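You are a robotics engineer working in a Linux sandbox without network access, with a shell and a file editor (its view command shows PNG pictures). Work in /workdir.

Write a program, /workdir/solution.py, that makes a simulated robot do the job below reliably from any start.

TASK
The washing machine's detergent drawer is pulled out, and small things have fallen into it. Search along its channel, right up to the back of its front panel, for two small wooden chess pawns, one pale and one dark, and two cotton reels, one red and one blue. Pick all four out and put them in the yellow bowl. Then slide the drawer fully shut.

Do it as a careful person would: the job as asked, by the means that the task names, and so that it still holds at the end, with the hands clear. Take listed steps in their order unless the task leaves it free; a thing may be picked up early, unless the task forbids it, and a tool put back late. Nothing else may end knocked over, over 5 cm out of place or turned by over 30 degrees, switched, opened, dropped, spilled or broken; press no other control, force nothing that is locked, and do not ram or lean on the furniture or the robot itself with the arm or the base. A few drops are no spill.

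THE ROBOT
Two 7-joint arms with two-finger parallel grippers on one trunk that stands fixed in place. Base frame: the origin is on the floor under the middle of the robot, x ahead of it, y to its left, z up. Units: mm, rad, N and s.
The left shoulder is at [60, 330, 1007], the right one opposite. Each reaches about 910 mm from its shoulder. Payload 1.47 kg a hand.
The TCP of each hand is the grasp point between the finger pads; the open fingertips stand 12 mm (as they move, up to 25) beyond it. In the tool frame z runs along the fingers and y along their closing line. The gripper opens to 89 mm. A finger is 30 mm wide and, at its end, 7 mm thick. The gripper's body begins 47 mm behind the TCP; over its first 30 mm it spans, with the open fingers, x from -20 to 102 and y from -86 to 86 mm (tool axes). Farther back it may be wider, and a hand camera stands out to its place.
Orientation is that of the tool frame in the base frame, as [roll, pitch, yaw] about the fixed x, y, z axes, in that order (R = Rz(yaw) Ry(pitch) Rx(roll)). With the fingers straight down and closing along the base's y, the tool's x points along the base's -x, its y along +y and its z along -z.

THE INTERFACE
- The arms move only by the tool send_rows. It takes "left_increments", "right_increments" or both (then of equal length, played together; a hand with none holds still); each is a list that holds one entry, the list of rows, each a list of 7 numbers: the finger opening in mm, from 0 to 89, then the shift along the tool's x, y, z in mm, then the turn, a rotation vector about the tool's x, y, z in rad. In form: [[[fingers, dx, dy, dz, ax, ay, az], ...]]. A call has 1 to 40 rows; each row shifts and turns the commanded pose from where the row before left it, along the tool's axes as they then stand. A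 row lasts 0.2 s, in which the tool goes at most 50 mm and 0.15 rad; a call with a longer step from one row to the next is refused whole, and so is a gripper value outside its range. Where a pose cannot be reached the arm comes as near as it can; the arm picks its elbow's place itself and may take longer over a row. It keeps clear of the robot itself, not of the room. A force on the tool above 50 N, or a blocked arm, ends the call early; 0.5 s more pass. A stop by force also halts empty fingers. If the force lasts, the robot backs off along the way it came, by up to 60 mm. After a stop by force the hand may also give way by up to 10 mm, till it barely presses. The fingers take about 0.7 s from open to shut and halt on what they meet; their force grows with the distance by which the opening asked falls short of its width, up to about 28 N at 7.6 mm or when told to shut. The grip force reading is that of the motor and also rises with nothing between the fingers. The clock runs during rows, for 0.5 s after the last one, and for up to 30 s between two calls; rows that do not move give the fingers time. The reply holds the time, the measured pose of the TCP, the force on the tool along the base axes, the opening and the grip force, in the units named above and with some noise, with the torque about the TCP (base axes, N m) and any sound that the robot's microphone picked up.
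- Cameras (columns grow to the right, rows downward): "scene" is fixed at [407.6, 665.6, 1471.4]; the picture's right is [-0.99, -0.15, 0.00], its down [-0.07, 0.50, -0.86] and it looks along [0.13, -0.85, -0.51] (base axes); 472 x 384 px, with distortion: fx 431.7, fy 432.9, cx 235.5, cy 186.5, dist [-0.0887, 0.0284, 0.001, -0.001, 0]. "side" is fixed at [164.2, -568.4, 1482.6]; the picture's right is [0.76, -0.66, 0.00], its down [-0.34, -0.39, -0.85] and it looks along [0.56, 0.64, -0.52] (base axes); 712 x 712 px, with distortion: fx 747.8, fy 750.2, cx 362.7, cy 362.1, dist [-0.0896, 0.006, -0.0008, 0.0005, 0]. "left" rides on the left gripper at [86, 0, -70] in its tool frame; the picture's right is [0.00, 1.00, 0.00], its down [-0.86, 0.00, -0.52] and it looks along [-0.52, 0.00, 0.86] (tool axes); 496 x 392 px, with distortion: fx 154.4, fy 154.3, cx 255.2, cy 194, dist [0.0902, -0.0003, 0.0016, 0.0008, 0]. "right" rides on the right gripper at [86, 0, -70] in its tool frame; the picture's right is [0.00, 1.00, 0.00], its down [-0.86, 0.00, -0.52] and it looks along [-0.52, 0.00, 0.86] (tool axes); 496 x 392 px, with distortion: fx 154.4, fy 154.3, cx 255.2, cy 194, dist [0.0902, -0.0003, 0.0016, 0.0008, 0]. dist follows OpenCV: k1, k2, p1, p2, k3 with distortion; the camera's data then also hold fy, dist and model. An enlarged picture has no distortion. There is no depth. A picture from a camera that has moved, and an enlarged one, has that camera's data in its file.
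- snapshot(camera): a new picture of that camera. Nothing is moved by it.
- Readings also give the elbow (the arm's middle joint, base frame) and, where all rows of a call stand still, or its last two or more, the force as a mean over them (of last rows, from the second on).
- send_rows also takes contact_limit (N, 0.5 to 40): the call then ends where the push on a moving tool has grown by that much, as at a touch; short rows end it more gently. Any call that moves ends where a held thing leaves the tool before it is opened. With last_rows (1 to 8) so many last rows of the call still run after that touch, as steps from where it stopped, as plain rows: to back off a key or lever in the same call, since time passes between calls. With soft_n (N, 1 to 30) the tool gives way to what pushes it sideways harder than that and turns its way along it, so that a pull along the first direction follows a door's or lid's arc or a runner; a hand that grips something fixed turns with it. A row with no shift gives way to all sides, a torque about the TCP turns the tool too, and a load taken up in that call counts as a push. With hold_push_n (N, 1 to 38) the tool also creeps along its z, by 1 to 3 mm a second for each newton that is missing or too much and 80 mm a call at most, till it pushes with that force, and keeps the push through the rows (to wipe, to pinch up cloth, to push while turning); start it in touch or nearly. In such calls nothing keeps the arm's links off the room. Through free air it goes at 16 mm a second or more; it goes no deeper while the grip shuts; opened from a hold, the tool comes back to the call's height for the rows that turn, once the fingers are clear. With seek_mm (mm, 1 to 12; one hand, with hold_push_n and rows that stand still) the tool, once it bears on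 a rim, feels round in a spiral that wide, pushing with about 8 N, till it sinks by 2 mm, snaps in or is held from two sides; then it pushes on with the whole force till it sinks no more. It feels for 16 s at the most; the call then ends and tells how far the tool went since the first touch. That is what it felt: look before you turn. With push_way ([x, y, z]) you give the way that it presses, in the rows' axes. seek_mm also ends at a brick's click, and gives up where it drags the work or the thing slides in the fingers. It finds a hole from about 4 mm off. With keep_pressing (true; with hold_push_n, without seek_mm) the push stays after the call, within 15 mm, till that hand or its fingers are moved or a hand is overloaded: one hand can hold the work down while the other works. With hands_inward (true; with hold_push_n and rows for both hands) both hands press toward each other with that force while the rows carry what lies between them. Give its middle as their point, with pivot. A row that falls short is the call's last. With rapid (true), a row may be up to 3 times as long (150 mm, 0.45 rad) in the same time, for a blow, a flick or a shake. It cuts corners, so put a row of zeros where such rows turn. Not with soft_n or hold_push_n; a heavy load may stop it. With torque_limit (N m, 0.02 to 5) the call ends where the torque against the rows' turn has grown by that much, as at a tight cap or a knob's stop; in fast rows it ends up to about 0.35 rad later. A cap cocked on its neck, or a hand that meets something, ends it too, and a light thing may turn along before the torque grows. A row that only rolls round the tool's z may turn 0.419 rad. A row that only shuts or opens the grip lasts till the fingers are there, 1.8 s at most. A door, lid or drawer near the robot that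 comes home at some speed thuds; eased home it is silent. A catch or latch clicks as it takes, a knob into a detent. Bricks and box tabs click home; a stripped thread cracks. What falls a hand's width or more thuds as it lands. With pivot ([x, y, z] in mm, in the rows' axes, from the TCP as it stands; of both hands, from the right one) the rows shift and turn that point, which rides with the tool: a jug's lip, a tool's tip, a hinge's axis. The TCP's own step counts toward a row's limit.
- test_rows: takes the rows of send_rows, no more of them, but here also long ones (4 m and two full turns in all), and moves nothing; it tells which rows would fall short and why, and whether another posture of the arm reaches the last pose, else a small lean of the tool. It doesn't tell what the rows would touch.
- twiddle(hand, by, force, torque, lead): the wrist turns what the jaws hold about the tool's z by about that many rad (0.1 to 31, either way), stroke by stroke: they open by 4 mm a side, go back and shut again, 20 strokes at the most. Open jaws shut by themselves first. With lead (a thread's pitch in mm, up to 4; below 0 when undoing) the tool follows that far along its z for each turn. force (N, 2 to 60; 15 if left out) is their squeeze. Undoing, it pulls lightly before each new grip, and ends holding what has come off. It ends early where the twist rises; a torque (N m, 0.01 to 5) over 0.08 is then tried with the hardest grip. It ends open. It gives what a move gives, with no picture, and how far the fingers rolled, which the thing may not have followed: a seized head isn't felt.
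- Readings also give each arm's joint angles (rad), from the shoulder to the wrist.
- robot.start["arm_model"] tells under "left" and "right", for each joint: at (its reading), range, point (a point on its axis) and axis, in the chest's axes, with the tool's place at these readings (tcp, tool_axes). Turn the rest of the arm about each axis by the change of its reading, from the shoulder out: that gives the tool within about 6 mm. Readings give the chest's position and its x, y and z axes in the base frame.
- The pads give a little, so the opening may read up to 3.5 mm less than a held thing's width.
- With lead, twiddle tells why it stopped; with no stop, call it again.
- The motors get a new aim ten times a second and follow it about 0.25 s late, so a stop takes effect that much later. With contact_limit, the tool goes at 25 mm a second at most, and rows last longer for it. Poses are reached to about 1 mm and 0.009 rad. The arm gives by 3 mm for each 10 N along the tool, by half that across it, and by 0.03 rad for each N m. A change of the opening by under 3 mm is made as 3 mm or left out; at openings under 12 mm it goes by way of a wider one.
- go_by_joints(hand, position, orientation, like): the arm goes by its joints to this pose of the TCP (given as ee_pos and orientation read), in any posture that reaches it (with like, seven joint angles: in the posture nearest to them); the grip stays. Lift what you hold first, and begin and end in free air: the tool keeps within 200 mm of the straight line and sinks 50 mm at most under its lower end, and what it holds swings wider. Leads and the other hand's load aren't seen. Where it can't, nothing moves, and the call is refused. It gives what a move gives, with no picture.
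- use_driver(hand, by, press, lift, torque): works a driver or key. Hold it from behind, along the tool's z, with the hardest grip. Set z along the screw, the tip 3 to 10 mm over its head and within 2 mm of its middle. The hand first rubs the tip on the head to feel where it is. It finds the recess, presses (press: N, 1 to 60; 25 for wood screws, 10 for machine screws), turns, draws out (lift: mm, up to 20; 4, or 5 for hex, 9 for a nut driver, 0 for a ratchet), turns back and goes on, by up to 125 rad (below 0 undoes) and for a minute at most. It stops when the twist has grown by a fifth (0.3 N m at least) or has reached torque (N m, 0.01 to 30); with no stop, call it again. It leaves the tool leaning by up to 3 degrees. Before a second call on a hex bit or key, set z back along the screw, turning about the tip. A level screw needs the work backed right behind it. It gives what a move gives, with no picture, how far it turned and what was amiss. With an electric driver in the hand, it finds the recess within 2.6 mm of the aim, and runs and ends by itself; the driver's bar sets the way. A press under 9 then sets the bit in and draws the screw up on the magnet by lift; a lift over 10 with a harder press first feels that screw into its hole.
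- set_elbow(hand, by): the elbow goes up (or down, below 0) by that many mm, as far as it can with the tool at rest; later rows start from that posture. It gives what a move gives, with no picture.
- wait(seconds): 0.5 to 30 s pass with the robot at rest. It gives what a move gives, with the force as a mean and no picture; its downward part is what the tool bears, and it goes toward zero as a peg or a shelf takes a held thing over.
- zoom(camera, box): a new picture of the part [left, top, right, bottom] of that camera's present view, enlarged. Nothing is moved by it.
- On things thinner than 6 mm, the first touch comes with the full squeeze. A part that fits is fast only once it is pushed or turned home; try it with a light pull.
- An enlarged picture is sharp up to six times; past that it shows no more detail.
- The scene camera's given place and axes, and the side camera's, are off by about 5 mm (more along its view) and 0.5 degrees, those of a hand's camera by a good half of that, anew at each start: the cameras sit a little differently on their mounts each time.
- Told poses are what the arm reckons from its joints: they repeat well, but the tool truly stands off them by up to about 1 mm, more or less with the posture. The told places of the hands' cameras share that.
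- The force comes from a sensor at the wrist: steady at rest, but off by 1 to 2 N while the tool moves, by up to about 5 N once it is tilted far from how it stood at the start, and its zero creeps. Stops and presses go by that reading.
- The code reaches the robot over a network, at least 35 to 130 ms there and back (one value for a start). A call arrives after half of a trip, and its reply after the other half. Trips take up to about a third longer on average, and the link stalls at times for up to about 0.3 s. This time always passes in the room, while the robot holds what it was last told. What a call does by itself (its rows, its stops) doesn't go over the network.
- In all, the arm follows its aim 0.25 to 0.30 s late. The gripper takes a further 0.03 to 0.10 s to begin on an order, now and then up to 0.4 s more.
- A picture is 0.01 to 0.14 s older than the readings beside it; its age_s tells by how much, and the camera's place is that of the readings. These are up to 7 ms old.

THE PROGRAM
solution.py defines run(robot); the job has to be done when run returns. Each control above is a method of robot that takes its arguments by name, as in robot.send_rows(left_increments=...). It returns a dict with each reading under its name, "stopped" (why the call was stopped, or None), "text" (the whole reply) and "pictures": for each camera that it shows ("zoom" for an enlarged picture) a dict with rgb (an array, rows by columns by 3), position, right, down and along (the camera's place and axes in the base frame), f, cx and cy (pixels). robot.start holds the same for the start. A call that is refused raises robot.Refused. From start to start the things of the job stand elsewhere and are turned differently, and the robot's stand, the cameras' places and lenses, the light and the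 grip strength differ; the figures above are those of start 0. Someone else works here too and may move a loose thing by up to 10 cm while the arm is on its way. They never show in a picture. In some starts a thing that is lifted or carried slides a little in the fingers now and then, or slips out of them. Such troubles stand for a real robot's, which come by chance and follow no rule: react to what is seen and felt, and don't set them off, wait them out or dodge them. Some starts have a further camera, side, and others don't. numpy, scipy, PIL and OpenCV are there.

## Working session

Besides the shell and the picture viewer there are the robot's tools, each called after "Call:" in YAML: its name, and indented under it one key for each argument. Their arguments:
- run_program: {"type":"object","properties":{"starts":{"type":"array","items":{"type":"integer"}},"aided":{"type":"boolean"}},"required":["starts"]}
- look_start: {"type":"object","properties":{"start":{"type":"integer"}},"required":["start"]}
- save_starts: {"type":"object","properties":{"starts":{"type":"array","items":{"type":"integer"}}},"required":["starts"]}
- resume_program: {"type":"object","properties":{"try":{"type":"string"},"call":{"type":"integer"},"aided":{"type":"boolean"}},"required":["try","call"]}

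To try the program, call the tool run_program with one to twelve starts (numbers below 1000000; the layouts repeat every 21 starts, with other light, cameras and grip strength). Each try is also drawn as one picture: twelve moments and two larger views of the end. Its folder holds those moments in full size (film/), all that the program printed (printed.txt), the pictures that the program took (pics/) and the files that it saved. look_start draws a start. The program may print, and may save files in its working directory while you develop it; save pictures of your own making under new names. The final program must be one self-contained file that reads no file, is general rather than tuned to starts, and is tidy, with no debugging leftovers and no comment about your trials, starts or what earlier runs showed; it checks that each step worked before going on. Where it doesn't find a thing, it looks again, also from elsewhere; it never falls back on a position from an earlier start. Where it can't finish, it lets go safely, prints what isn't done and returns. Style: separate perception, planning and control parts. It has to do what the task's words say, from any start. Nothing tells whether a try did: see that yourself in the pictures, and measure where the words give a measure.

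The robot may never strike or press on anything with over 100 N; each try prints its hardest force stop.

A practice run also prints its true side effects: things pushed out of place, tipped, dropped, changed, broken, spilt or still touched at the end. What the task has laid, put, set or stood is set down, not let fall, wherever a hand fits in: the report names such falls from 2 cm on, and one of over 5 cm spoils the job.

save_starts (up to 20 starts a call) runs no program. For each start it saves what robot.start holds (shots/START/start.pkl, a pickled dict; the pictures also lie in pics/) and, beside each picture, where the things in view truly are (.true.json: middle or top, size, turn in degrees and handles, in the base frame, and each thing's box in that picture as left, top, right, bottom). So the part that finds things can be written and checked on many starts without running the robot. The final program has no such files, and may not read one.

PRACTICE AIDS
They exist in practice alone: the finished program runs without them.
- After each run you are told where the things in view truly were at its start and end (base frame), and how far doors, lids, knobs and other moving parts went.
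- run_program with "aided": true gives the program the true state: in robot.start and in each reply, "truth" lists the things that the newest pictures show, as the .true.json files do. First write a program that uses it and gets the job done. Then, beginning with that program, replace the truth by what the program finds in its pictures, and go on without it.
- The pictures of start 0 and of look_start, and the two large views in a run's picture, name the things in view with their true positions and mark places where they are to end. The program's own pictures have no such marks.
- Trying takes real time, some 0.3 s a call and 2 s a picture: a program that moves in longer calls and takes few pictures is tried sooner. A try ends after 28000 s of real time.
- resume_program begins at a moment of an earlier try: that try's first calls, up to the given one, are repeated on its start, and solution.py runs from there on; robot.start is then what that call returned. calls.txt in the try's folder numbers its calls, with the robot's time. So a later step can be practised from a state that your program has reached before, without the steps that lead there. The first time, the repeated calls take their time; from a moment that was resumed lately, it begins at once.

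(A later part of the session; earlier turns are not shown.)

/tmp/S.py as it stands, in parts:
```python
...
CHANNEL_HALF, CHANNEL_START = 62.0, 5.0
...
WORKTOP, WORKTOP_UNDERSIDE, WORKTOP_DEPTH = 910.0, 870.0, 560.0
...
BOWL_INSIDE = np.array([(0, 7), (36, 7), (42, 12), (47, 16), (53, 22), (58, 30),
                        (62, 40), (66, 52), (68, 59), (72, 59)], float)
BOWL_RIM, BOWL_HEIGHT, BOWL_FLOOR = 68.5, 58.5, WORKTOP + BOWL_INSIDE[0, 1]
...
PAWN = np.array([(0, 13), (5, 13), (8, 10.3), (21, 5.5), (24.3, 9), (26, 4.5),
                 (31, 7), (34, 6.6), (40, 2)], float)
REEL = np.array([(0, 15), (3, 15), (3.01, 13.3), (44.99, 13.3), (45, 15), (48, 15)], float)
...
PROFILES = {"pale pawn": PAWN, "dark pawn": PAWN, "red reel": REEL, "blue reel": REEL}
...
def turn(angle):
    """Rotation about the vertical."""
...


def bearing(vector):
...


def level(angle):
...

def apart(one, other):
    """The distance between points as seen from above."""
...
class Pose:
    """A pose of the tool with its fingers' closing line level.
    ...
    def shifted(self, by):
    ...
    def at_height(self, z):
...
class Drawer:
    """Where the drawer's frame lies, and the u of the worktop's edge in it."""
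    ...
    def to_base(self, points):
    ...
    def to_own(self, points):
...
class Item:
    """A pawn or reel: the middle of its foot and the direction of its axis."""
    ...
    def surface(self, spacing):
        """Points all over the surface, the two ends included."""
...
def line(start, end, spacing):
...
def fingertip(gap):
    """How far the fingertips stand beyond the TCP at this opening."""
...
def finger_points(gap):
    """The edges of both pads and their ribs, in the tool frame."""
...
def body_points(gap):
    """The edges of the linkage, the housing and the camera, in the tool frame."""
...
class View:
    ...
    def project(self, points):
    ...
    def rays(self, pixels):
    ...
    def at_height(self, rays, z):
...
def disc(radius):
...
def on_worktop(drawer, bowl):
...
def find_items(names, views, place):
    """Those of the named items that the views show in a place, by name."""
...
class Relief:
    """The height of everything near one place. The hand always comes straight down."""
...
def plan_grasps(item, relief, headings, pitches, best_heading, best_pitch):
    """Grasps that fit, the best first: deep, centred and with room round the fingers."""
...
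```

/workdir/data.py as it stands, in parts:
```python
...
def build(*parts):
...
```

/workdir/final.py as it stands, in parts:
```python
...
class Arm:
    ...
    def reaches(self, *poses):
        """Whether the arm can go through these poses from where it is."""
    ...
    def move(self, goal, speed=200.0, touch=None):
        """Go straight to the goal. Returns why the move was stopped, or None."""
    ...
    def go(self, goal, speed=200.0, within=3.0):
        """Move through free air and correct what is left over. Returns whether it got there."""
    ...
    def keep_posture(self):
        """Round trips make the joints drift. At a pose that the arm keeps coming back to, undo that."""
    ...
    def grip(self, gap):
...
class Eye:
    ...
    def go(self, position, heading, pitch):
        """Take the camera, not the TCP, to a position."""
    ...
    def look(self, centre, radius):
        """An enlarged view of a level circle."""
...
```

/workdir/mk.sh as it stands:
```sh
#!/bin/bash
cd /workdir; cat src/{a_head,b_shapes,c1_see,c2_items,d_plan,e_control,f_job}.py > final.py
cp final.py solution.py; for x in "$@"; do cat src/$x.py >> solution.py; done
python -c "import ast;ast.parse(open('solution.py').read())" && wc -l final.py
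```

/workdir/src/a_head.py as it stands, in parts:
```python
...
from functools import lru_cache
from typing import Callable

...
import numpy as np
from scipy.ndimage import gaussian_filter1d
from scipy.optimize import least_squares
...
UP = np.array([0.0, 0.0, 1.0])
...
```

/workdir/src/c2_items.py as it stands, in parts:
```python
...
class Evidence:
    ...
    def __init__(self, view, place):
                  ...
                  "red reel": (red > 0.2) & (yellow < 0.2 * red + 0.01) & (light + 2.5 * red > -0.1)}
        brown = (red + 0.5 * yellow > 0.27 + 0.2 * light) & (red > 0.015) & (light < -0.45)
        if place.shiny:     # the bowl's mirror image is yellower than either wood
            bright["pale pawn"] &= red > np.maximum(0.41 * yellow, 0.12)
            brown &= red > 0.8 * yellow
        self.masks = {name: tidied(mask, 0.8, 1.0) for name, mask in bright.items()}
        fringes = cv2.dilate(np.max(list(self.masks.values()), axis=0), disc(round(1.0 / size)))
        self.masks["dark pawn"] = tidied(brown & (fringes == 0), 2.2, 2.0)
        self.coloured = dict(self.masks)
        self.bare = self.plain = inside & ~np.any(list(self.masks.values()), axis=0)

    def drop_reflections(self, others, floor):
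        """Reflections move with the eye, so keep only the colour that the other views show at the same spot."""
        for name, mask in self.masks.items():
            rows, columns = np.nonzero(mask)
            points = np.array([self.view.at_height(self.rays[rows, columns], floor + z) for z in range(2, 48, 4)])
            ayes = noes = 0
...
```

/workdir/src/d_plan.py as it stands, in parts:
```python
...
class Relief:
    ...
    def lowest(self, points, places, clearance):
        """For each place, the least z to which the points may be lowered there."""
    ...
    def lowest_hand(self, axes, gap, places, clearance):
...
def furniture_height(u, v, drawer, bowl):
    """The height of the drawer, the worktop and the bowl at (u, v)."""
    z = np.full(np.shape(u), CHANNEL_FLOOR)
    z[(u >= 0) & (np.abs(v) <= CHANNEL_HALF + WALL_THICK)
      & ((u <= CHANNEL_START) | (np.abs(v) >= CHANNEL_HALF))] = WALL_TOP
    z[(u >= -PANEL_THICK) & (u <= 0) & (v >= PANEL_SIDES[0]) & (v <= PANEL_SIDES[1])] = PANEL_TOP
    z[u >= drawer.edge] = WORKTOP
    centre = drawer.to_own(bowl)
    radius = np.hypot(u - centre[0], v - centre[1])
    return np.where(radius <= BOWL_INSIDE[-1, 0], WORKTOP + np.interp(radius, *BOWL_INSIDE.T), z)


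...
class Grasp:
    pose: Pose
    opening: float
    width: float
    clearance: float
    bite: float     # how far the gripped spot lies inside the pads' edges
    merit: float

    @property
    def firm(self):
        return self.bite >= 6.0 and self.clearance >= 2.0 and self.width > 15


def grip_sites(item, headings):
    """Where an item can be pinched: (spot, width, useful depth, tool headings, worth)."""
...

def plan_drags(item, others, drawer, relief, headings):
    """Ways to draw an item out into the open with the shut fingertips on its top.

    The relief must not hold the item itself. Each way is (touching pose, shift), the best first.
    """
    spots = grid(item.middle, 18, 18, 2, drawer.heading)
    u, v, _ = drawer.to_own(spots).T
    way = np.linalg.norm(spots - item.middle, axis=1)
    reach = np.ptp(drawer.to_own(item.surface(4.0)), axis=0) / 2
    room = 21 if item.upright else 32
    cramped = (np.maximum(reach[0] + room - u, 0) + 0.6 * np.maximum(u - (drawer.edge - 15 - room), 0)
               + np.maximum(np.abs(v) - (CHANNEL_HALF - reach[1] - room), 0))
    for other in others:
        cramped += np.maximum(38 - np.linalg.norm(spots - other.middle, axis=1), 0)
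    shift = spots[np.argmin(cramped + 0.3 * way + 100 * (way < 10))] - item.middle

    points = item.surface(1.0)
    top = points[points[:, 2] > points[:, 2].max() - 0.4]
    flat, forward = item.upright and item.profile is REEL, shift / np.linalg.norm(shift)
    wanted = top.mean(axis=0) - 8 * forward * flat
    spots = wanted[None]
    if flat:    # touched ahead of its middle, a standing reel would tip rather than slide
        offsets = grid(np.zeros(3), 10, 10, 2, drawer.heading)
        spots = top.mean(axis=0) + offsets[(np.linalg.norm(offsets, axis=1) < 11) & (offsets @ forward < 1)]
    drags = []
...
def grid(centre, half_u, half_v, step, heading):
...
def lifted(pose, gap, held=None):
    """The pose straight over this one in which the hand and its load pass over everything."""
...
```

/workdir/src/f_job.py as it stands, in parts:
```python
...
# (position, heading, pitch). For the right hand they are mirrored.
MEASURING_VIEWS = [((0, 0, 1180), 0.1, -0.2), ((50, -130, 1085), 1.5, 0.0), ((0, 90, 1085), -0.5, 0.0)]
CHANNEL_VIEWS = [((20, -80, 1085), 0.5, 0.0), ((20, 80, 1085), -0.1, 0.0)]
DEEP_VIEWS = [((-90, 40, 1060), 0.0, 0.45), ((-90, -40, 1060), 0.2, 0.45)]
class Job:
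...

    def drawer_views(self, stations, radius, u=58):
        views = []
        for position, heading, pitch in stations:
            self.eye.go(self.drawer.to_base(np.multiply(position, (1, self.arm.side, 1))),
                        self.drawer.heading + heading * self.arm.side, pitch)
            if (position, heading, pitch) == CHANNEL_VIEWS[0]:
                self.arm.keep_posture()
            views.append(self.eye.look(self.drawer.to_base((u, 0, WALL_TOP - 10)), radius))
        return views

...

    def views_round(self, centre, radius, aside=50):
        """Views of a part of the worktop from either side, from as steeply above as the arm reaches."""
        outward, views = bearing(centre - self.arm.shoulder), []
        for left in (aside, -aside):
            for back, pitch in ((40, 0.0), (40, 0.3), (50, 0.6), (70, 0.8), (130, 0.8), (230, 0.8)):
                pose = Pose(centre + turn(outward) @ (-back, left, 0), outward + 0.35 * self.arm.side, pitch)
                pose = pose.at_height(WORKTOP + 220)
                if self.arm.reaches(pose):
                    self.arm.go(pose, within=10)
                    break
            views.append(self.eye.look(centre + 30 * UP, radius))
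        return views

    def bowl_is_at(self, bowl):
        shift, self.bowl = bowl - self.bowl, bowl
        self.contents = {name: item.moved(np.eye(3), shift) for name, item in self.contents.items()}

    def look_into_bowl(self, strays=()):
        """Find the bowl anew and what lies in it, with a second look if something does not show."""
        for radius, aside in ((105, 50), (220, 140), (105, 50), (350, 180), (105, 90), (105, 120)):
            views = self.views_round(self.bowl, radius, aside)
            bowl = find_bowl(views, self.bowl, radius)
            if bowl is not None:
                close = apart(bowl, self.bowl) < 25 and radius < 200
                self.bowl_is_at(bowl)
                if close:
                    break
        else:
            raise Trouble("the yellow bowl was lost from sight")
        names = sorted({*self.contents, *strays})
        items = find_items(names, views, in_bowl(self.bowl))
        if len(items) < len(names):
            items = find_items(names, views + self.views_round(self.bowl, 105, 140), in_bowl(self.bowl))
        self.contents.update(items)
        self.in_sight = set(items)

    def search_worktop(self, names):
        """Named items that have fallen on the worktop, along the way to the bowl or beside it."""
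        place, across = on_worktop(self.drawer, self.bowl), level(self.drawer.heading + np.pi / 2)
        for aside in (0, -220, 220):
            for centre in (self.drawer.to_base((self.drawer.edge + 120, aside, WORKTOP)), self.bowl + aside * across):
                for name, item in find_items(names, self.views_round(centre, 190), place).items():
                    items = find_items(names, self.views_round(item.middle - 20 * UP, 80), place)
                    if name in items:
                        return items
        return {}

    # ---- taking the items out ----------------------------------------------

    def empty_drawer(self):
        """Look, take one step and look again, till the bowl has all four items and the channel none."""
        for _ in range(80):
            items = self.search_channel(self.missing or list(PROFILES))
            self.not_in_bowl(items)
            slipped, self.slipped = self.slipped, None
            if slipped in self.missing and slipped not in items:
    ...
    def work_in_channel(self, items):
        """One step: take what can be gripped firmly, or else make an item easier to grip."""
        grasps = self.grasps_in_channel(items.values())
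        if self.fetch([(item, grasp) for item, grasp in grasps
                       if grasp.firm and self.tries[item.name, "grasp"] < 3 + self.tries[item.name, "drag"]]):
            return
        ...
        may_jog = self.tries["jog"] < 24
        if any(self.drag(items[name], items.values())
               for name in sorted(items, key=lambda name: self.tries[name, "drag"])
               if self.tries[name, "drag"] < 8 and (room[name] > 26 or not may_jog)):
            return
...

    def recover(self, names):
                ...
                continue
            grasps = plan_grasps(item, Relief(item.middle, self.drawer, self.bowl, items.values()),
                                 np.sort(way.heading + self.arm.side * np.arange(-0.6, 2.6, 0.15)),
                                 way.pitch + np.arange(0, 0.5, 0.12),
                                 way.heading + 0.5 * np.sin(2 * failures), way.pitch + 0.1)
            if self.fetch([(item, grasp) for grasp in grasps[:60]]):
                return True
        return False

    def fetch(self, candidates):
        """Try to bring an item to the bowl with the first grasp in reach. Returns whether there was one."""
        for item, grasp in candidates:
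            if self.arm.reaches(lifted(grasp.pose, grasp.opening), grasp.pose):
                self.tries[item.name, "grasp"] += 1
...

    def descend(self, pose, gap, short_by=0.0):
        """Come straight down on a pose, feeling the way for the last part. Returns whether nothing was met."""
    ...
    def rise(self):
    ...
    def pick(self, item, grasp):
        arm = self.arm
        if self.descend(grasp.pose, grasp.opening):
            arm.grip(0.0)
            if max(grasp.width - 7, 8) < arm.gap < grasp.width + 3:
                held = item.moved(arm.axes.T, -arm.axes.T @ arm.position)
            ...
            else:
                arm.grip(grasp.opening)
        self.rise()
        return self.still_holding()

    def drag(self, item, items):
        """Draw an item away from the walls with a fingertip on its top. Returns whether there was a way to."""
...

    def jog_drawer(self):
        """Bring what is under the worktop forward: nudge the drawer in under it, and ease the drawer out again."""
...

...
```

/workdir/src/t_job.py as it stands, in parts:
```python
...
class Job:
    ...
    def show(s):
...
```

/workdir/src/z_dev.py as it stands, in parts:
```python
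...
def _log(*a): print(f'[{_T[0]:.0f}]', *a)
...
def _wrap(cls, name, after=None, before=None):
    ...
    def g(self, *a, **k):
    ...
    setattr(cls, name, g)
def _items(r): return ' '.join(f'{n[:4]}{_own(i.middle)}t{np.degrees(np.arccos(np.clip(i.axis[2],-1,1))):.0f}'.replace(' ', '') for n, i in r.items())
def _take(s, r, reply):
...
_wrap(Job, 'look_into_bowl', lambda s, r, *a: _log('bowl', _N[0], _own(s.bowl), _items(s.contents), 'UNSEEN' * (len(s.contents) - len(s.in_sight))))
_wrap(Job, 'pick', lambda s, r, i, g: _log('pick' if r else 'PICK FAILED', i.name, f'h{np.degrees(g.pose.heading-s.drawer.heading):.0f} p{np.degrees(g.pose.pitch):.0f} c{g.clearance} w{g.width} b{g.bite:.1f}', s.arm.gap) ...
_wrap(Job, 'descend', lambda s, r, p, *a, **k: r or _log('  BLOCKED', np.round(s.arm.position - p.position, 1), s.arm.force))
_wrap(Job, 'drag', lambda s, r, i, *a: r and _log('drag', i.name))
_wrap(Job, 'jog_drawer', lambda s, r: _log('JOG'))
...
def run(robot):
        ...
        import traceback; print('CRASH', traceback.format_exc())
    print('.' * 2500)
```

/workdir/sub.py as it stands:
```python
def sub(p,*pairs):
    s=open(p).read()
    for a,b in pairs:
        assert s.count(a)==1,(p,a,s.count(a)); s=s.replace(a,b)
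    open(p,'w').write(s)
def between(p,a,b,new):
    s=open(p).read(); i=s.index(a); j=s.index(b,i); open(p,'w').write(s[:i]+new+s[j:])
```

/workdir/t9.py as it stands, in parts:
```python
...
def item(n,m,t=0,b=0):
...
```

View /workdir/pics/m.png

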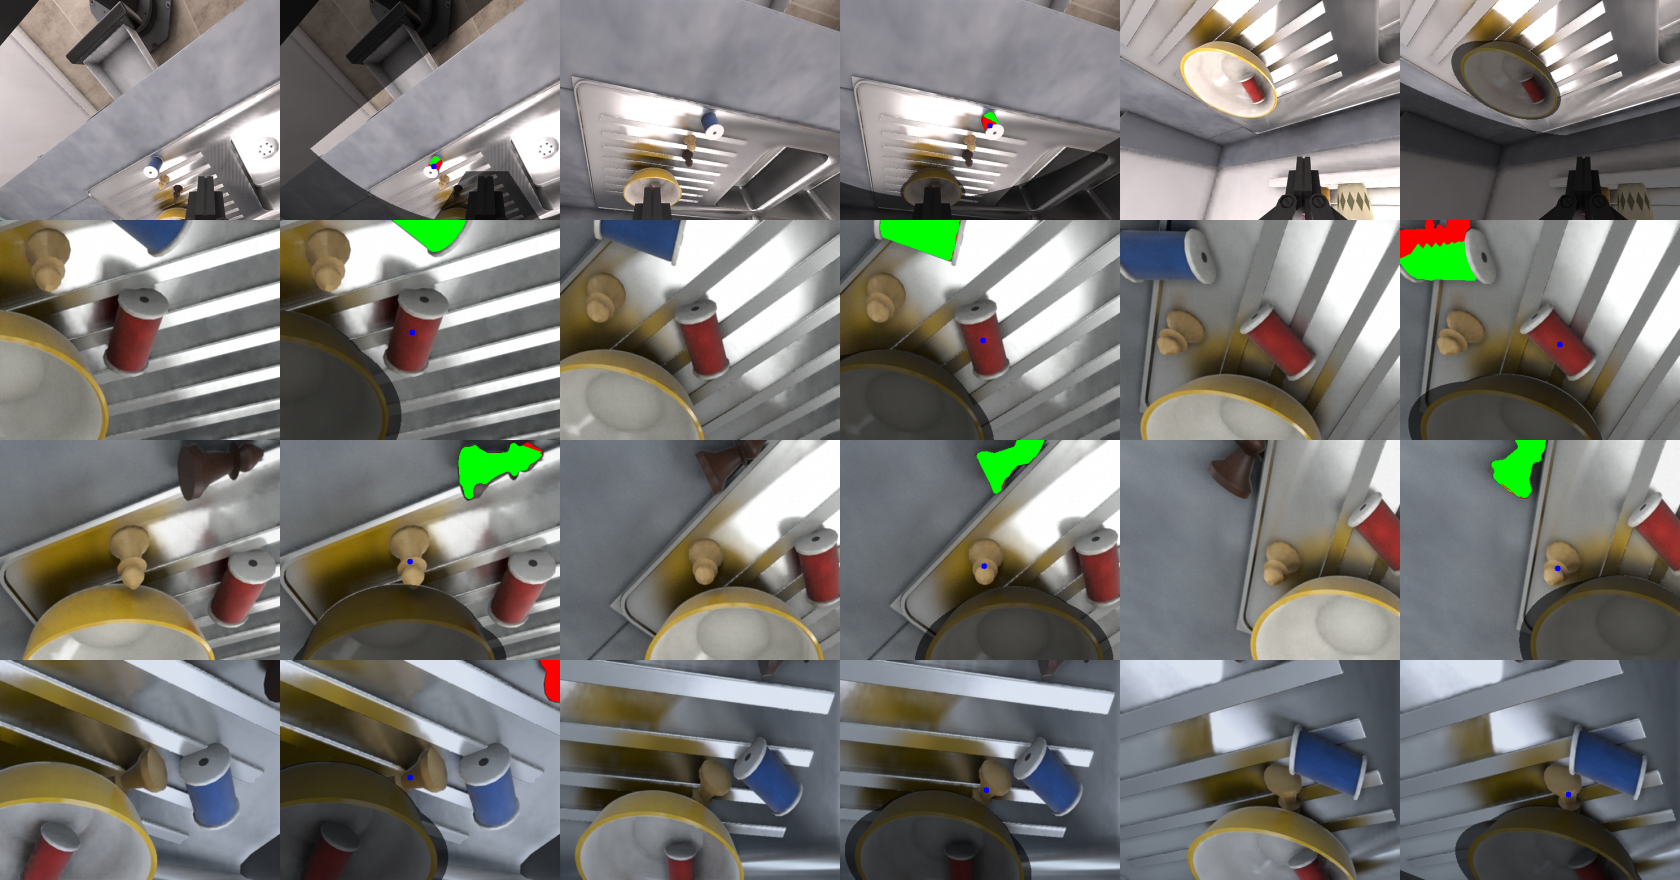

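```bash
cd /workdir && python - <<'E'
from sub import *
p='src/c2_items.py'
between(p,'    def drop_reflections(','    def allow_for','''    def votes(self, name, points):
        """For each point 1 where it has an item's colour in this view, -1 where not, 0 where it does not show."""
        votes = np.pad(np.where(cv2.dilate(self.coloured[name], disc(2)), 1, -1 * self.inside), 1)
        x, y = np.moveaxis(np.rint(self.view.project(points)).astype(int) + 1, -1, 0)
        return votes[y.clip(0, votes.shape[0] - 1), x.clip(0, votes.shape[1] - 1)]

    def drop_reflections(self, others, floor):
        """Reflections move with the eye, so keep only the wood colour that the other views show at the same spot."""
        for name in ("pale pawn", "dark pawn"):
            pixels = np.nonzero(self.coloured[name])
            points = np.array([self.view.at_height(self.rays[pixels], floor + z) for z in range(2, 40, 4)])
            votes = np.array([other.votes(name, points) for other in others])
            self.masks[name] = self.coloured[name].copy()
            self.masks[name][pixels] = np.any(np.sum(votes > 0, axis=0) > 4 * np.sum(votes < 0, axis=0), axis=0)
        self.plain = self.inside & ~np.any(list(self.masks.values()), axis=0)

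''')
E
cat > t18.py <<'E'
from data import *
import multiprocessing as mp,sys
cv2.setNumThreads(1)
S=build('a_head','b_shapes','c1_see','c2_items','d_plan')
D=S.Drawer(np.zeros(3),0.0,112.5); B=np.array([500,0,910.])
def lying(name,u,v,b):
    P=S.PROFILES[name]; lean=np.pi/2 if P is S.REEL else S.PAWN_LYING
    axis=np.cos(lean)*S.UP+np.sin(lean)*S.level(np.radians(b)); low=np.min(P[:,0]*axis[2]-P[:,1]*abs(np.sin(lean)))
    f=np.array([u,v,0])-axis*P[-1,0]/2; return S.Item(name,np.append(f[:2],760-low),axis)
def valid(it):
    p=it.surface(3); return p[:,0].min()>4 and abs(p[:,1]).max()<63
def firm(it):
    G=S.plan_grasps(it,S.Relief(it.middle,D,B,[it]),np.radians(np.arange(-90,91,7.5)),np.radians(np.arange(-10,46,5)),0,0.3)[:15]
    return '#' if any(g.firm for g in G) else '+' if G else '.'
def one(a):
    it=lying(*a); return firm(it) if valid(it) else ' '
if __name__=='__main__':
  with mp.Pool(2) as pool:
    for name,bs in (('dark pawn',range(0,360,30)),('red reel',range(0,180,22))):
        print(name,'bearings',list(bs),'; v=0,8,16,24,32,40')
        for u in range(22,96,12):
            print('u%3d'%u,' | '.join(''.join(pool.map(one,[(name,u,v,b) for v in range(0,41,8)])) for b in bs))
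E
time python t18.py; python t15.py
```

```text
dark pawn bearings [0, 30, 60, 90, 120, 150, 180, 210, 240, 270, 300, 330] ; v=0,8,16,24,32,40
u 22        |        |        | ##+... | ...... |        |        |        | .....  | ##.... |        |       
u 34 ###+.. | ###+.. | ###+.. | ##+... | ##++++ | #####. | ###+.. | ###... | ###..  | ##.... | #+...  | ####+.
u 46 ###+.. | ####+. | ###... | ##+... | #####+ | ####+. | ###+.. | ####.. | ###..  | ##.... | ##+++  | ####+.
u 58 ###+.. | #####. | #####+ | ##+... | ###++. | ###+.. | ###+.. | ####+. | ##+++  | ##.... | ###++  | ###+..
u 70 ###+.. | #####+ | ###### | ##+... | ++++.. | +++... | ##++.. | ++++++ | +++++  | #+.... | #+++.  | ###...
u 82 ###+.. | #####+ | +..... | ++.... | ...... | ++.... | ++++.. | +++++. | .....  | ++.... | +++..  | ##....
u 94 ###+.. | #####+ | ...... | ...... | ...... | ...... | ...... | ...... | .....  | ...... | .....  | #+....
red reel bearings [0, 22, 44, 66, 88, 110, 132, 154, 176] ; v=0,8,16,24,32,40
u 22        |        |        |        | ##+..  |        |        |        |       
u 34 ###+.. | ###+.. | ++...  | ##+..  | ##+..  | ##+..  | +++++  | ####.  | ###+..
u 46 ###+.. | ####.. | ###+.  | ##+..  | ##+..  | ###..  | #####  | ###+.  | ###+..
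u 58 ###+.. | ####+. | #####  | ##+..  | ##+..  | ###..  | ###+.  | ###+.  | ###+..
u 70 ###+.. | ####+. | #####  | ##...  | ##...  | ###..  | +++++  | ###..  | ###+..
u 82 ###+.. | +++++. | .....  | +....  | ##...  | ###..  | .....  | ++...  | ###...
u 94 +++... | ...... | .....  | .....  | +....  | .....  | .....  | .....  | +++...
73 67
035_start9458 1 blue reel ['ok', 'near MISS'] 154
036_start1050 3 pale pawn ['ok', 'near err 20.8 t101/101'] 63
036_start11560 4 blue reel ['wide err 80.9 t90/90', 'near err 80.9 t90/90'] 88
036_start11560 5 dark pawn ['wide err 70.1 t101/0', 'near err 70.9 t101/0'] 72
036_start2101 5 dark pawn ['wide err 103.6 t101/101', 'near MISS'] 64
036_start8407 0 None ["NEG {'blue reel': [614.0, -326.0, 925.0]}"] None
real	1m4.296s
user	1m47.794s
sys	0m7.959s
```

```bash
cd /workdir && python - <<'E'
from sub import *
p='src/c2_items.py'
between(p,'    def votes(','    def allow_for','''    def vote(self, name, points):
        """For each point 1 if it is at an item's colour in this view, -1 if not, 0 if it does not show."""
        votes = self.votes[name]
        x, y = np.moveaxis(np.rint(self.view.project(points)).astype(int) + 1, -1, 0)
        return votes[y.clip(0, votes.shape[0] - 1), x.clip(0, votes.shape[1] - 1)]

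    def drop_reflections(self, others, floor):
        """Reflections move with the eye, so keep only the colour that the other views show at the same spot."""
        for name, mask in self.masks.items():
            points = np.array([self.view.at_height(self.rays[mask > 0], floor + z) for z in range(2, 40, 4)])
            votes = np.array([other.vote(name, points) for other in others])
            mask[mask > 0] = np.any(np.sum(votes > 0, axis=0) > 4 * np.sum(votes < 0, axis=0), axis=0)
        self.plain = self.inside & ~np.any(list(self.masks.values()), axis=0)

''')
sub(p,('''        self.coloured = dict(self.masks)
        self.bare = self.plain = inside & ~np.any(list(self.masks.values()), axis=0)
''','''        self.bare = self.plain = inside & ~np.any(list(self.masks.values()), axis=0)
        self.votes = {}
        for name, mask in self.masks.items():
            slack = 2.3 + 10 / self.pixel_size * (PROFILES[name] is REEL)      # a reel's ends hide some of its thread
            self.votes[name] = np.pad(np.where(cv2.distanceTransform(1 - mask, cv2.DIST_L2, 3) < slack,
                                               1, -1 * inside), 1)
'''))

p='src/d_plan.py'
sub(p,('''    """The height of the drawer, the worktop and the bowl at (u, v)."""''','''    """The height of the drawer, the worktop and the bowl, if one is given, at (u, v)."""'''),
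('''    z[u >= drawer.edge] = WORKTOP
''','''    z[u >= drawer.edge] = WORKTOP
    if bowl is None:
        return z
'''),
('''    merit: float

    @property''','''    merit: float
    run_up: float = 0.0     # how far short the hand comes down, to go the rest on the level

    @property
    def landing(self):
        return self.pose.shifted(-self.run_up * level(self.pose.heading))

    @property'''))
between(p,'def plan_drags(','    points = item.surface(1.0)','''def beside_bowl(item, grasps, bowl):
    """Those grasps that keep off the bowl's outside, with the run-up they need to get in under its rim."""
    fitting, surface = [], item.surface(4.0)
    for grasp in grasps:
        pose = grasp.pose
        hand = pose.position + np.vstack([finger_points(grasp.opening), body_points(grasp.opening)]) @ pose.axes.T
        hand = hand[hand[:, 2] < WORKTOP + BOWL_HEIGHT + 5]
        outside = np.interp(hand[:, 2] - WORKTOP + 5, BOWL_INSIDE[1:, 1], BOWL_INSIDE[1:, 0]) + 6
        for run_up in range(0, 61, 10):
            centre = bowl + run_up * level(pose.heading)
            if np.any(apart(hand, centre) < outside):
                break
            if apart(np.vstack([hand, surface]), centre).min() > BOWL_INSIDE[-1, 0] + 5:
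                fitting.append(replace(grasp, run_up=run_up, merit=grasp.merit - 0.02 * run_up))
                break
    return sorted(fitting, key=lambda g: -g.merit)


def way_into_open(item, others, drawer, most):
    """The shift, by up to so much along and across the channel, that best makes room for the fingers."""
    spots = grid(item.middle, most, most, 2, drawer.heading)
    u, v, _ = drawer.to_own(spots).T
    way = np.linalg.norm(spots - item.middle, axis=1)
    reach = np.ptp(drawer.to_own(item.surface(4.0)), axis=0) / 2
    room = 21 if item.upright else 40
    cramped = (np.maximum(reach[0] + min(room, 28) - u, 0) + 0.6 * np.maximum(u - (drawer.edge - 15 - room), 0)
               + np.maximum(np.abs(v) - (CHANNEL_HALF - reach[1] - room), 0))
    for other in others:
        cramped += np.maximum(38 - np.linalg.norm(spots - other.middle, axis=1), 0)
    return spots[np.argmin(cramped + 0.3 * way + 100 * (way < 10))] - item.middle


def plan_pushes(item, others, drawer, relief, headings):
    """Ways to push a lying item out into the open with the side of the shut fingertips.

    The relief must not hold the item itself. Each way is (starting pose, shift), the best first.
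    """
    with_item, pushes, step = Relief(item.middle, drawer, None, [item]), [], 1.5
    heaviest = item.middle - 10 * item.axis * (item.profile is PAWN)
    wanted = way_into_open(item, others, drawer, 30)
    for veer in (0, -0.5, 0.5):
        forward, length = level(bearing(wanted) + veer), np.linalg.norm(wanted) * np.cos(veer)
        track, count = heaviest + np.arange(-45, 60, step)[:, None] * forward, round(length / step) + 1
        for heading, pitch, aside in product(headings, (0.0, 0.15, 0.3, 0.45), (0, -6, 6)):
            axes = Pose(heaviest, heading, pitch).axes
            places = track + aside * np.cross(UP, forward) - axes[:, 2] * fingertip(0)
            fingers = finger_points(0) @ axes.T
            over = with_item.lowest(fingers, places, 1.5)
            over[over <= relief.lowest(fingers, places, 1.5)] = -np.inf
            floor = sliding_window_view(relief.lowest_hand(axes, 0, places, 2.0), count + 1).max(axis=1)
            heights = np.maximum(over[:len(floor)], floor)
            meeting = np.flatnonzero(over[1:len(floor) + 1] > heights)
            if len(meeting) and over.max() - heights[meeting[0]] > 6:
                k = meeting[0]
                merit = (min(over.max() - heights[k], 14) + 5 * abs(axes[:, 1] @ forward) - 0.3 * abs(aside)
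                         - 8 * abs(veer) - 3 * pitch - 2 * abs(heading - drawer.heading))
                pushes.append((merit, Pose(places[k], heading, pitch).at_height(heights[k]), count * step * forward))
    return [(pose, shift) for _, pose, shift in sorted(pushes, key=lambda push: -push[0])]


def plan_drags(item, others, drawer, relief, headings):
    """Ways to draw an item out into the open with the shut fingertips on its top.

    The relief must not hold the item itself. Each way is (touching pose, shift), the best first.
    """
    shift = way_into_open(item, others, drawer, 18)
''')
sub('src/a_head.py',('from typing import','from itertools import product\nfrom typing import'),('from scipy.ndimage','from numpy.lib.stride_tricks import sliding_window_view\nfrom scipy.ndimage'))
E
cat > t19.py <<'E'
from t18 import *
import time
def one(a):
    it=lying(*a)
    if not valid(it): return ' '
    if firm(it)=='#': return '#'
    R=S.Relief(it.middle,D,B,[]); H=np.radians(np.arange(-90,91,15))
    return 'p' if S.plan_pushes(it,[],D,R,H) else 'd' if S.plan_drags(it,[],D,R,H) else '.'
if __name__=='__main__':
  it=lying('dark pawn',37,39,90); t=time.time(); P=S.plan_pushes(it,[],D,S.Relief(it.middle,D,B,[]),np.radians(np.arange(-90,91,15))); print(time.time()-t,len(P),P[:1])
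  with mp.Pool(2) as pool:
    for name,bs in (('dark pawn',range(0,360,30)),('red reel',range(0,180,30))):
        print(name,'bearings',list(bs),'; v=0,18,28,36,40,46')
        for u in (20,32,50,70,84):
            print('u%3d'%u,' | '.join(''.join(pool.map(one,[(name,u,v,b) for v in (0,18,28,36,40,46)])) for b in bs))
E
time python t19.py; python t15.py
```

```text
0.2703838348388672 118 [(Pose(position=array([ 27.73903641,  45.53898853, 802.33911133]), heading=np.float64(0.0), pitch=0.3), array([  4.16315718, -31.22367887,   0.        ]))]
dark pawn bearings [0, 30, 60, 90, 120, 150, 180, 210, 240, 270, 300, 330] ; v=0,18,28,36,40,46
u 20        |        |        | #pppp  | ppppp  |        |        |        | pppp   | #pppp  |        |       
u 32 ##pppp | ##pppp | ##ppp  | #pppp  | #pppp  | ###ppp | ##pppp | #pppp  | #ppp   | #pppp  | #ppp   | ###pp 
u 50 ##ppdd | ###ppd | #pppp  | #pppp  | ####p  | ###ppd | ##pppp | ###pp  | #ppp   | #pppp  | #ppp   | ##ppp 
u 70 ##pppd | ####pp | #####  | #pppp  | ppppp  | ppppdd | #ppppd | ppppp  | pppp   | #pppp  | #ppp   | #pppp 
u 84 ##pppp | ####pp | dpppp  | ppppp  | p.p..  | pp.... | .p.p.. | ppppp  | pppp   | ppppp  | dppp   | #pppp 
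red reel bearings [0, 30, 60, 90, 120, 150] ; v=0,18,28,36,40,46
u 20        |        |        | #ddd   |        |       
u 32 ##pppp |        | ppd    | #pdd   | pdp    |       
u 50 ##pppp | ###p   | #pp    | #ppp   | ##p    | ##pp  
u 70 ##pppp | ###p   | #pp    | #ppp   | ##p    | #ppp  
u 84 #ppddd | pppp   | ppp    | #ppp   | ppp    | ppdd  
73 69
036_start1050 3 pale pawn ['ok', 'near err 20.4 t101/101'] 63
036_start11560 4 blue reel ['wide err 80.9 t90/90', 'near err 80.9 t90/90'] 88
036_start11560 5 dark pawn ['wide err 70.1 t101/0', 'near err 71.1 t101/0'] 72
036_start2101 5 dark pawn ['wide err 104.0 t101/101', 'near MISS'] 64
real	1m8.778s
user	1m53.908s
sys	0m6.184s
```

```bash
cd /workdir && cat > t20.py <<'E'
from t18 import *
out=[]
for a in [('red reel',50,46,0),('red reel',50,36,90),('red reel',32,36,0),('red reel',70,28,60),('red reel',84,18,30),('dark pawn',50,46,180),('dark pawn',50,40,270),('dark pawn',37,39,90),('dark pawn',70,40,240),('dark pawn',32,46,0),('dark pawn',84,18,120),('dark pawn',20,28,120),('dark pawn',70,18,90),('dark pawn',50,36,0),('dark pawn',50,28,300)]:
    it=lying(*a); P=S.plan_pushes(it,[],D,S.Relief(it.middle,D,B,[]),np.radians(np.arange(-90,91,15)))
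    im=np.full((300,300,3),255,'u1'); px=lambda p:(int(150-2.2*p[1]),int(280-2.2*p[0]))
    cv2.rectangle(im,px((5,62)),px((112,-62)),(0,0,0))
    for p in sorted(it.surface(0.6),key=lambda p:p[2]): cv2.circle(im,px(p),1,(0,int((p[2]-760)*7),200),-1)
    if P:
        pose,sh=P[0]; F=S.finger_points(0)@pose.axes.T+pose.position
        for p in F[F[:,2]<790]: cv2.circle(im,px(p),1,(255,0,0),-1)
        c=F[F[:,2]<790].mean(0); cv2.arrowedLine(im,px(c),px(c+sh),(0,150,0),2); cv2.putText(im,'z%.0f p%.2f'%(F[:,2].min()-760,pose.pitch),(5,20),0,0.6,(0,0,0))
    out.append(im)
cv2.imwrite('pics/m.png',np.vstack([np.hstack(out[k:k+5]) for k in (0,5,10)]))
E
python t20.py
```

```text
(no output)
```

View /workdir/pics/m.png

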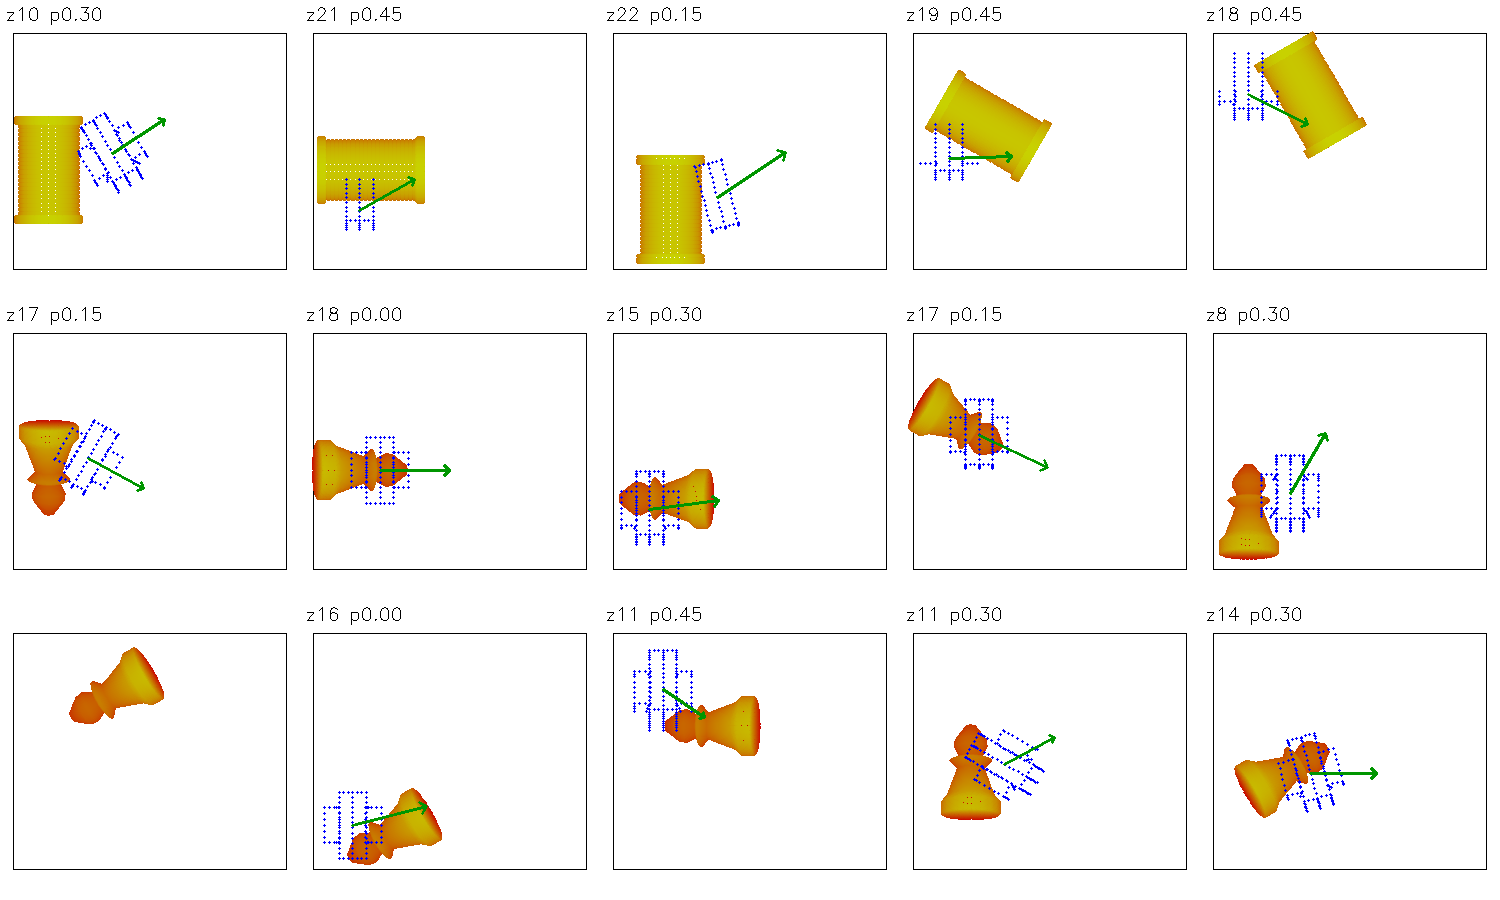

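```bash
cd /workdir && python - <<'E'
from sub import *
p='src/d_plan.py'
between(p,'            meeting = np.flatnonzero','    return [(pose, shift) for _, pose, shift','''            ahead = sliding_window_view(over[1:], 8)[:len(floor)] - heights[:, None]
            catch = ahead.max(axis=1) * (ahead[:, 0] > 0)       # how far the item rises right before the fingertips
            k = np.argmax(catch)
            if catch[k] > 5.5:
                merit = (min(catch[k], 14) + 5 * abs(axes[:, 1] @ forward) - 0.3 * abs(aside)
                         - 8 * abs(veer) - 3 * pitch - 2 * abs(heading - drawer.heading))
                pushes.append((merit, Pose(places[k], heading, pitch).at_height(heights[k]), count * step * forward))
''')
sub(p,("1.5)] = -np.inf","1.5)] = 0"),("round(length / step) + 1","round(length / step) + 2"))

p='src/f_job.py'
between(p,'    def views_round(','    def bowl_is_at','''    def views_round(self, centre, radius, lefts):
        """Views of a part of the worktop from so far to its left, and from as steeply above as the arm reaches."""
        outward, views = bearing(centre - self.arm.shoulder), []
        for left in lefts:
            heading = outward + 0.35 * self.arm.side - left / 350 * (abs(left) > 100)
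            for back, pitch in ((40, 0.0), (40, 0.3), (50, 0.6), (70, 0.8), (130, 0.8), (230, 0.8)):
                pose = Pose(centre + turn(outward) @ (-back, left, 0), heading, pitch).at_height(WORKTOP + 220)
                if self.arm.reaches(pose):
                    self.arm.go(pose, within=10)
                    break
            views.append(self.eye.look(centre + 30 * UP, radius))
        return views

''')
between(p,'    def search_worktop(','    # ---- taking the items out','''    def search_worktop(self, names):
        """Named items that have fallen on the worktop, along the way to the bowl or beside it."""
        place, across = on_worktop(self.drawer, self.bowl), level(self.drawer.heading + np.pi / 2)
        way = line(self.drawer.to_base((self.drawer.edge + 100, 0, WORKTOP)), self.bowl, 200)
        self.arm.grip(0.0)
        for aside, lefts in ((0, (120, 0, -120)), (170, (70, -70)), (-170, (70, -70))):
            views = [view for k, centre in enumerate(way)
                     for view in self.views_round(centre + aside * across, 230, lefts[::(-1) ** k])]
            self.return_to_drawer()
            for name, item in find_items(names, views, place).items():
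                items = find_items(names, self.views_round(item.middle - 20 * UP, 100, (110, -110, 0)), place)
                if name in items:
                    return items
        return {}

''')
sub(p,("views = self.views_round(self.bowl, radius, aside)","views = self.views_round(self.bowl, radius, (aside, -aside))"),
("self.views_round(self.bowl, 105, 140)","self.views_round(self.bowl, 105, (140, -140))"),
('''    def drawer_views(self, stations, radius, u=58):
        views = []
        for position, heading, pitch in stations:
            self.eye.go(self.drawer.to_base(np.multiply(position, (1, self.arm.side, 1))),
                        self.drawer.heading + heading * self.arm.side, pitch)
            if (position, heading, pitch) == CHANNEL_VIEWS[0]:
                self.arm.keep_posture()
''','''    def go_to_station(self, station):
        position, heading, pitch = station
        self.eye.go(self.drawer.to_base(np.multiply(position, (1, self.arm.side, 1))),
                    self.drawer.heading + heading * self.arm.side, pitch)
        if station == HOME:
            self.arm.keep_posture()

    def drawer_views(self, stations, radius, u=58):
        views = []
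        for station in stations:
            self.go_to_station(station)
'''),
("self.return_to_drawer()","self.go_to_station(HOME)"),
('''CHANNEL_VIEWS = [((20, -80, 1085), 0.5, 0.0), ((20, 80, 1085), -0.1, 0.0)]''','''CHANNEL_VIEWS = [HOME, ((20, 80, 1085), -0.1, 0.0)]'''),
('''MEASURING_VIEWS = [''','''HOME = ((20, -80, 1085), 0.5, 0.0)
MEASURING_VIEWS = ['''),
('''            grasps = plan_grasps(item, Relief(item.middle, self.drawer, self.bowl, items.values()),
                                 np.sort(way.heading + self.arm.side * np.arange(-0.6, 2.6, 0.15)),
                                 way.pitch + np.arange(0, 0.5, 0.12),
                                 way.heading + 0.5 * np.sin(2 * failures), way.pitch + 0.1)
            if self.fetch([(item, grasp) for grasp in grasps[:60]]):
''','''            grasps = plan_grasps(item, Relief(item.middle, self.drawer, None, items.values()),
                                 np.sort(way.heading + self.arm.side * np.arange(-1.2, 2.3, 0.15)),
                                 np.arange(way.pitch, max(way.pitch + 0.3, 1.0), 0.12),
                                 way.heading + 0.5 * np.sin(2 * failures), way.pitch + 0.1)
            if self.fetch([(item, grasp) for grasp in beside_bowl(item, grasps, self.bowl)[:80]]):
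'''),
("if self.arm.reaches(lifted(grasp.pose, grasp.opening), grasp.pose):","if self.arm.reaches(lifted(grasp.landing, grasp.opening), grasp.landing, grasp.pose):"),
('''        if self.descend(grasp.pose, grasp.opening):
            arm.grip(0.0)
''','''        if self.descend(grasp.landing, grasp.opening):
            if grasp.run_up:
                arm.move(grasp.pose, speed=15, touch=3)
            arm.grip(0.0)
'''),
('''                arm.grip(grasp.opening)
        self.rise()
''','''                arm.grip(grasp.opening)
            if grasp.run_up:
                arm.move(grasp.landing.shifted(0.3 * grasp.run_up * UP), speed=30)
        self.rise()
'''))
between(p,'    def drag(','    def jog_drawer','''    def shift(self, item, items):
        """Move an item away from the walls with the shut fingertips. Returns whether there was a way to.

        A lying item is pushed from the side if there is room; otherwise it is drawn along by its top.
        """
        others = [other for other in items if other is not item]
        relief = Relief(item.middle, self.drawer, self.bowl, others)
        headings = self.drawer.heading + np.radians(np.arange(-90, 91, 15))
        for plan, act in [(plan_pushes, self.push)] * (not item.upright) + [(plan_drags, self.drag)]:
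            for pose, shift in plan(item, others, self.drawer, relief, headings)[:12]:
                if self.arm.reaches(lifted(pose, 0), pose):
                    self.tries[item.name, "shift"] += 1
                    act(pose, shift)
                    self.rise()
                    return True
        return False

    def push(self, pose, shift):
        if self.descend(pose, 0.0):
            self.arm.move(pose.shifted(shift), speed=8, touch=6)
            self.arm.move(self.arm.pose.shifted(-2 * shift / np.linalg.norm(shift)))

    def drag(self, pose, shift):
        arm = self.arm
        if self.descend(pose, 0.0, short_by=6) and arm.move(pose.shifted(-5 * UP), speed=4, touch=2):
            pressing = pose.at_height(arm.position[2] - 0.8)
            arm.move(pressing, speed=10)
            arm.move(pressing.shifted(shift), speed=8, touch=10)

''')
sub(p,('3 + self.tries[item.name, "drag"]','3 + self.tries[item.name, "shift"]'),
('''        if any(self.drag(items[name], items.values())
               for name in sorted(items, key=lambda name: self.tries[name, "drag"])
               if self.tries[name, "drag"] < 8 and''','''        if any(self.shift(items[name], items.values())
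               for name in sorted(items, key=lambda name: self.tries[name, "shift"])
               if self.tries[name, "shift"] < 14 and'''))
sub('src/z_dev.py',("_wrap(Job, 'drag', lambda s, r, i, *a: r and _log('drag', i.name))","""_wrap(Job, 'shift', before=lambda s, i, *a: setattr(s, '_n', i.name))
_wrap(Job, 'drag', lambda s, r, p, d: _log('drag', s._n, np.round(d @ turn(s.drawer.heading))[:2].astype(int).tolist(), 'p%.2f' % p.pitch))
_wrap(Job, 'push', lambda s, r, p, d: _log('push', s._n, np.round(d @ turn(s.drawer.heading))[:2].astype(int).tolist(), 'p%.2f' % p.pitch))"""),
(""":.0f}'.replace(' ', '') for n""",""":.0f}'.replace(' ', '') + ('' if i.upright else 'b%.0f' % (np.degrees(bearing(i.axis) - _JOB[0].drawer.heading) % 360)) for n"""),
("b{g.bite:.1f}'","b{g.bite:.1f} r{g.run_up}'"),
("print('.' * 2500)","print(' ' * 2500 + '.')"))
E
./mk.sh; python t19.py; python t20.py; cat fl.sh
```

```text
1492 final.py
0.26152753829956055 95 [(Pose(position=array([ 35.0175442 ,  44.05214668, 803.43457031]), heading=np.float64(0.0), pitch=0.0), array([  4.36140276, -32.71052072,   0.        ]))]
dark pawn bearings [0, 30, 60, 90, 120, 150, 180, 210, 240, 270, 300, 330] ; v=0,18,28,36,40,46
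u 20        |        |        | #dppp  | dpppp  |        |        |        | dddd   | #dd..  |        |       
u 32 ##dddd | ##ppdd | ##ppp  | #pppp  | #pppp  | ###ppp | ##pppd | #ppdd  | #pdd   | #pdd.  | #pdd   | ###dd 
u 50 ##ppdd | ###ppd | #pppp  | #pppp  | ####p  | ###ppd | ##ppdd | ###dd  | #pd.   | #pdd.  | #pdd   | ##pdd 
u 70 ##pppd | ####pp | #####  | #pppp  | ppppp  | dpppdd | #ppddd | dpdd.  | ppd.   | #pd..  | #pp.   | #pppd 
u 84 ##pppp | ####pp | ppppp  | dpppp  | .....  | ...... | ...... | .....  | ....   | dpd..  | ppd.   | #pppp 
red reel bearings [0, 30, 60, 90, 120, 150] ; v=0,18,28,36,40,46
u 20        |        |        | #ddd   |        |       
u 32 ##pddd |        | ppd    | #ddd   | ppd    |       
u 50 ##pddd | ###p   | #pp    | #ppp   | ##d    | ##dd  
u 70 ##pddd | ###p   | #pp    | #ddd   | ##p    | #ppd  
u 84 #ppddd | dppp   | ddd    | #ddd   | ddd    | dpdd  
#!/bin/bash
# compact action log: fl.sh RUN
for d in /workdir/runs/$1_start*; do echo "== $(basename $d)"; grep -v '^\.\.\.' $d/printed.txt | grep -v -E 'unwind|thud|survey|slipped|bowl [0-9]|t drawer|shut gap|^Done' | awk '/channel/{c=$0; next} /pick|PICK|drag|JOG/{n=($2=="PICK")?$4:$3; n=substr(n,1,4); m=""; if(n && match(c, n"\\[[^ ]*")) m=substr(c,RSTART,RLENGTH); printf " %s %s;", $2, m; next} /set/{match($0,/low [-0-9.]+/); printf " %s;\n", substr($0,RSTART,RLENGTH); next} {$1=""; printf "%s;", substr($0,1,60)}'; done
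```

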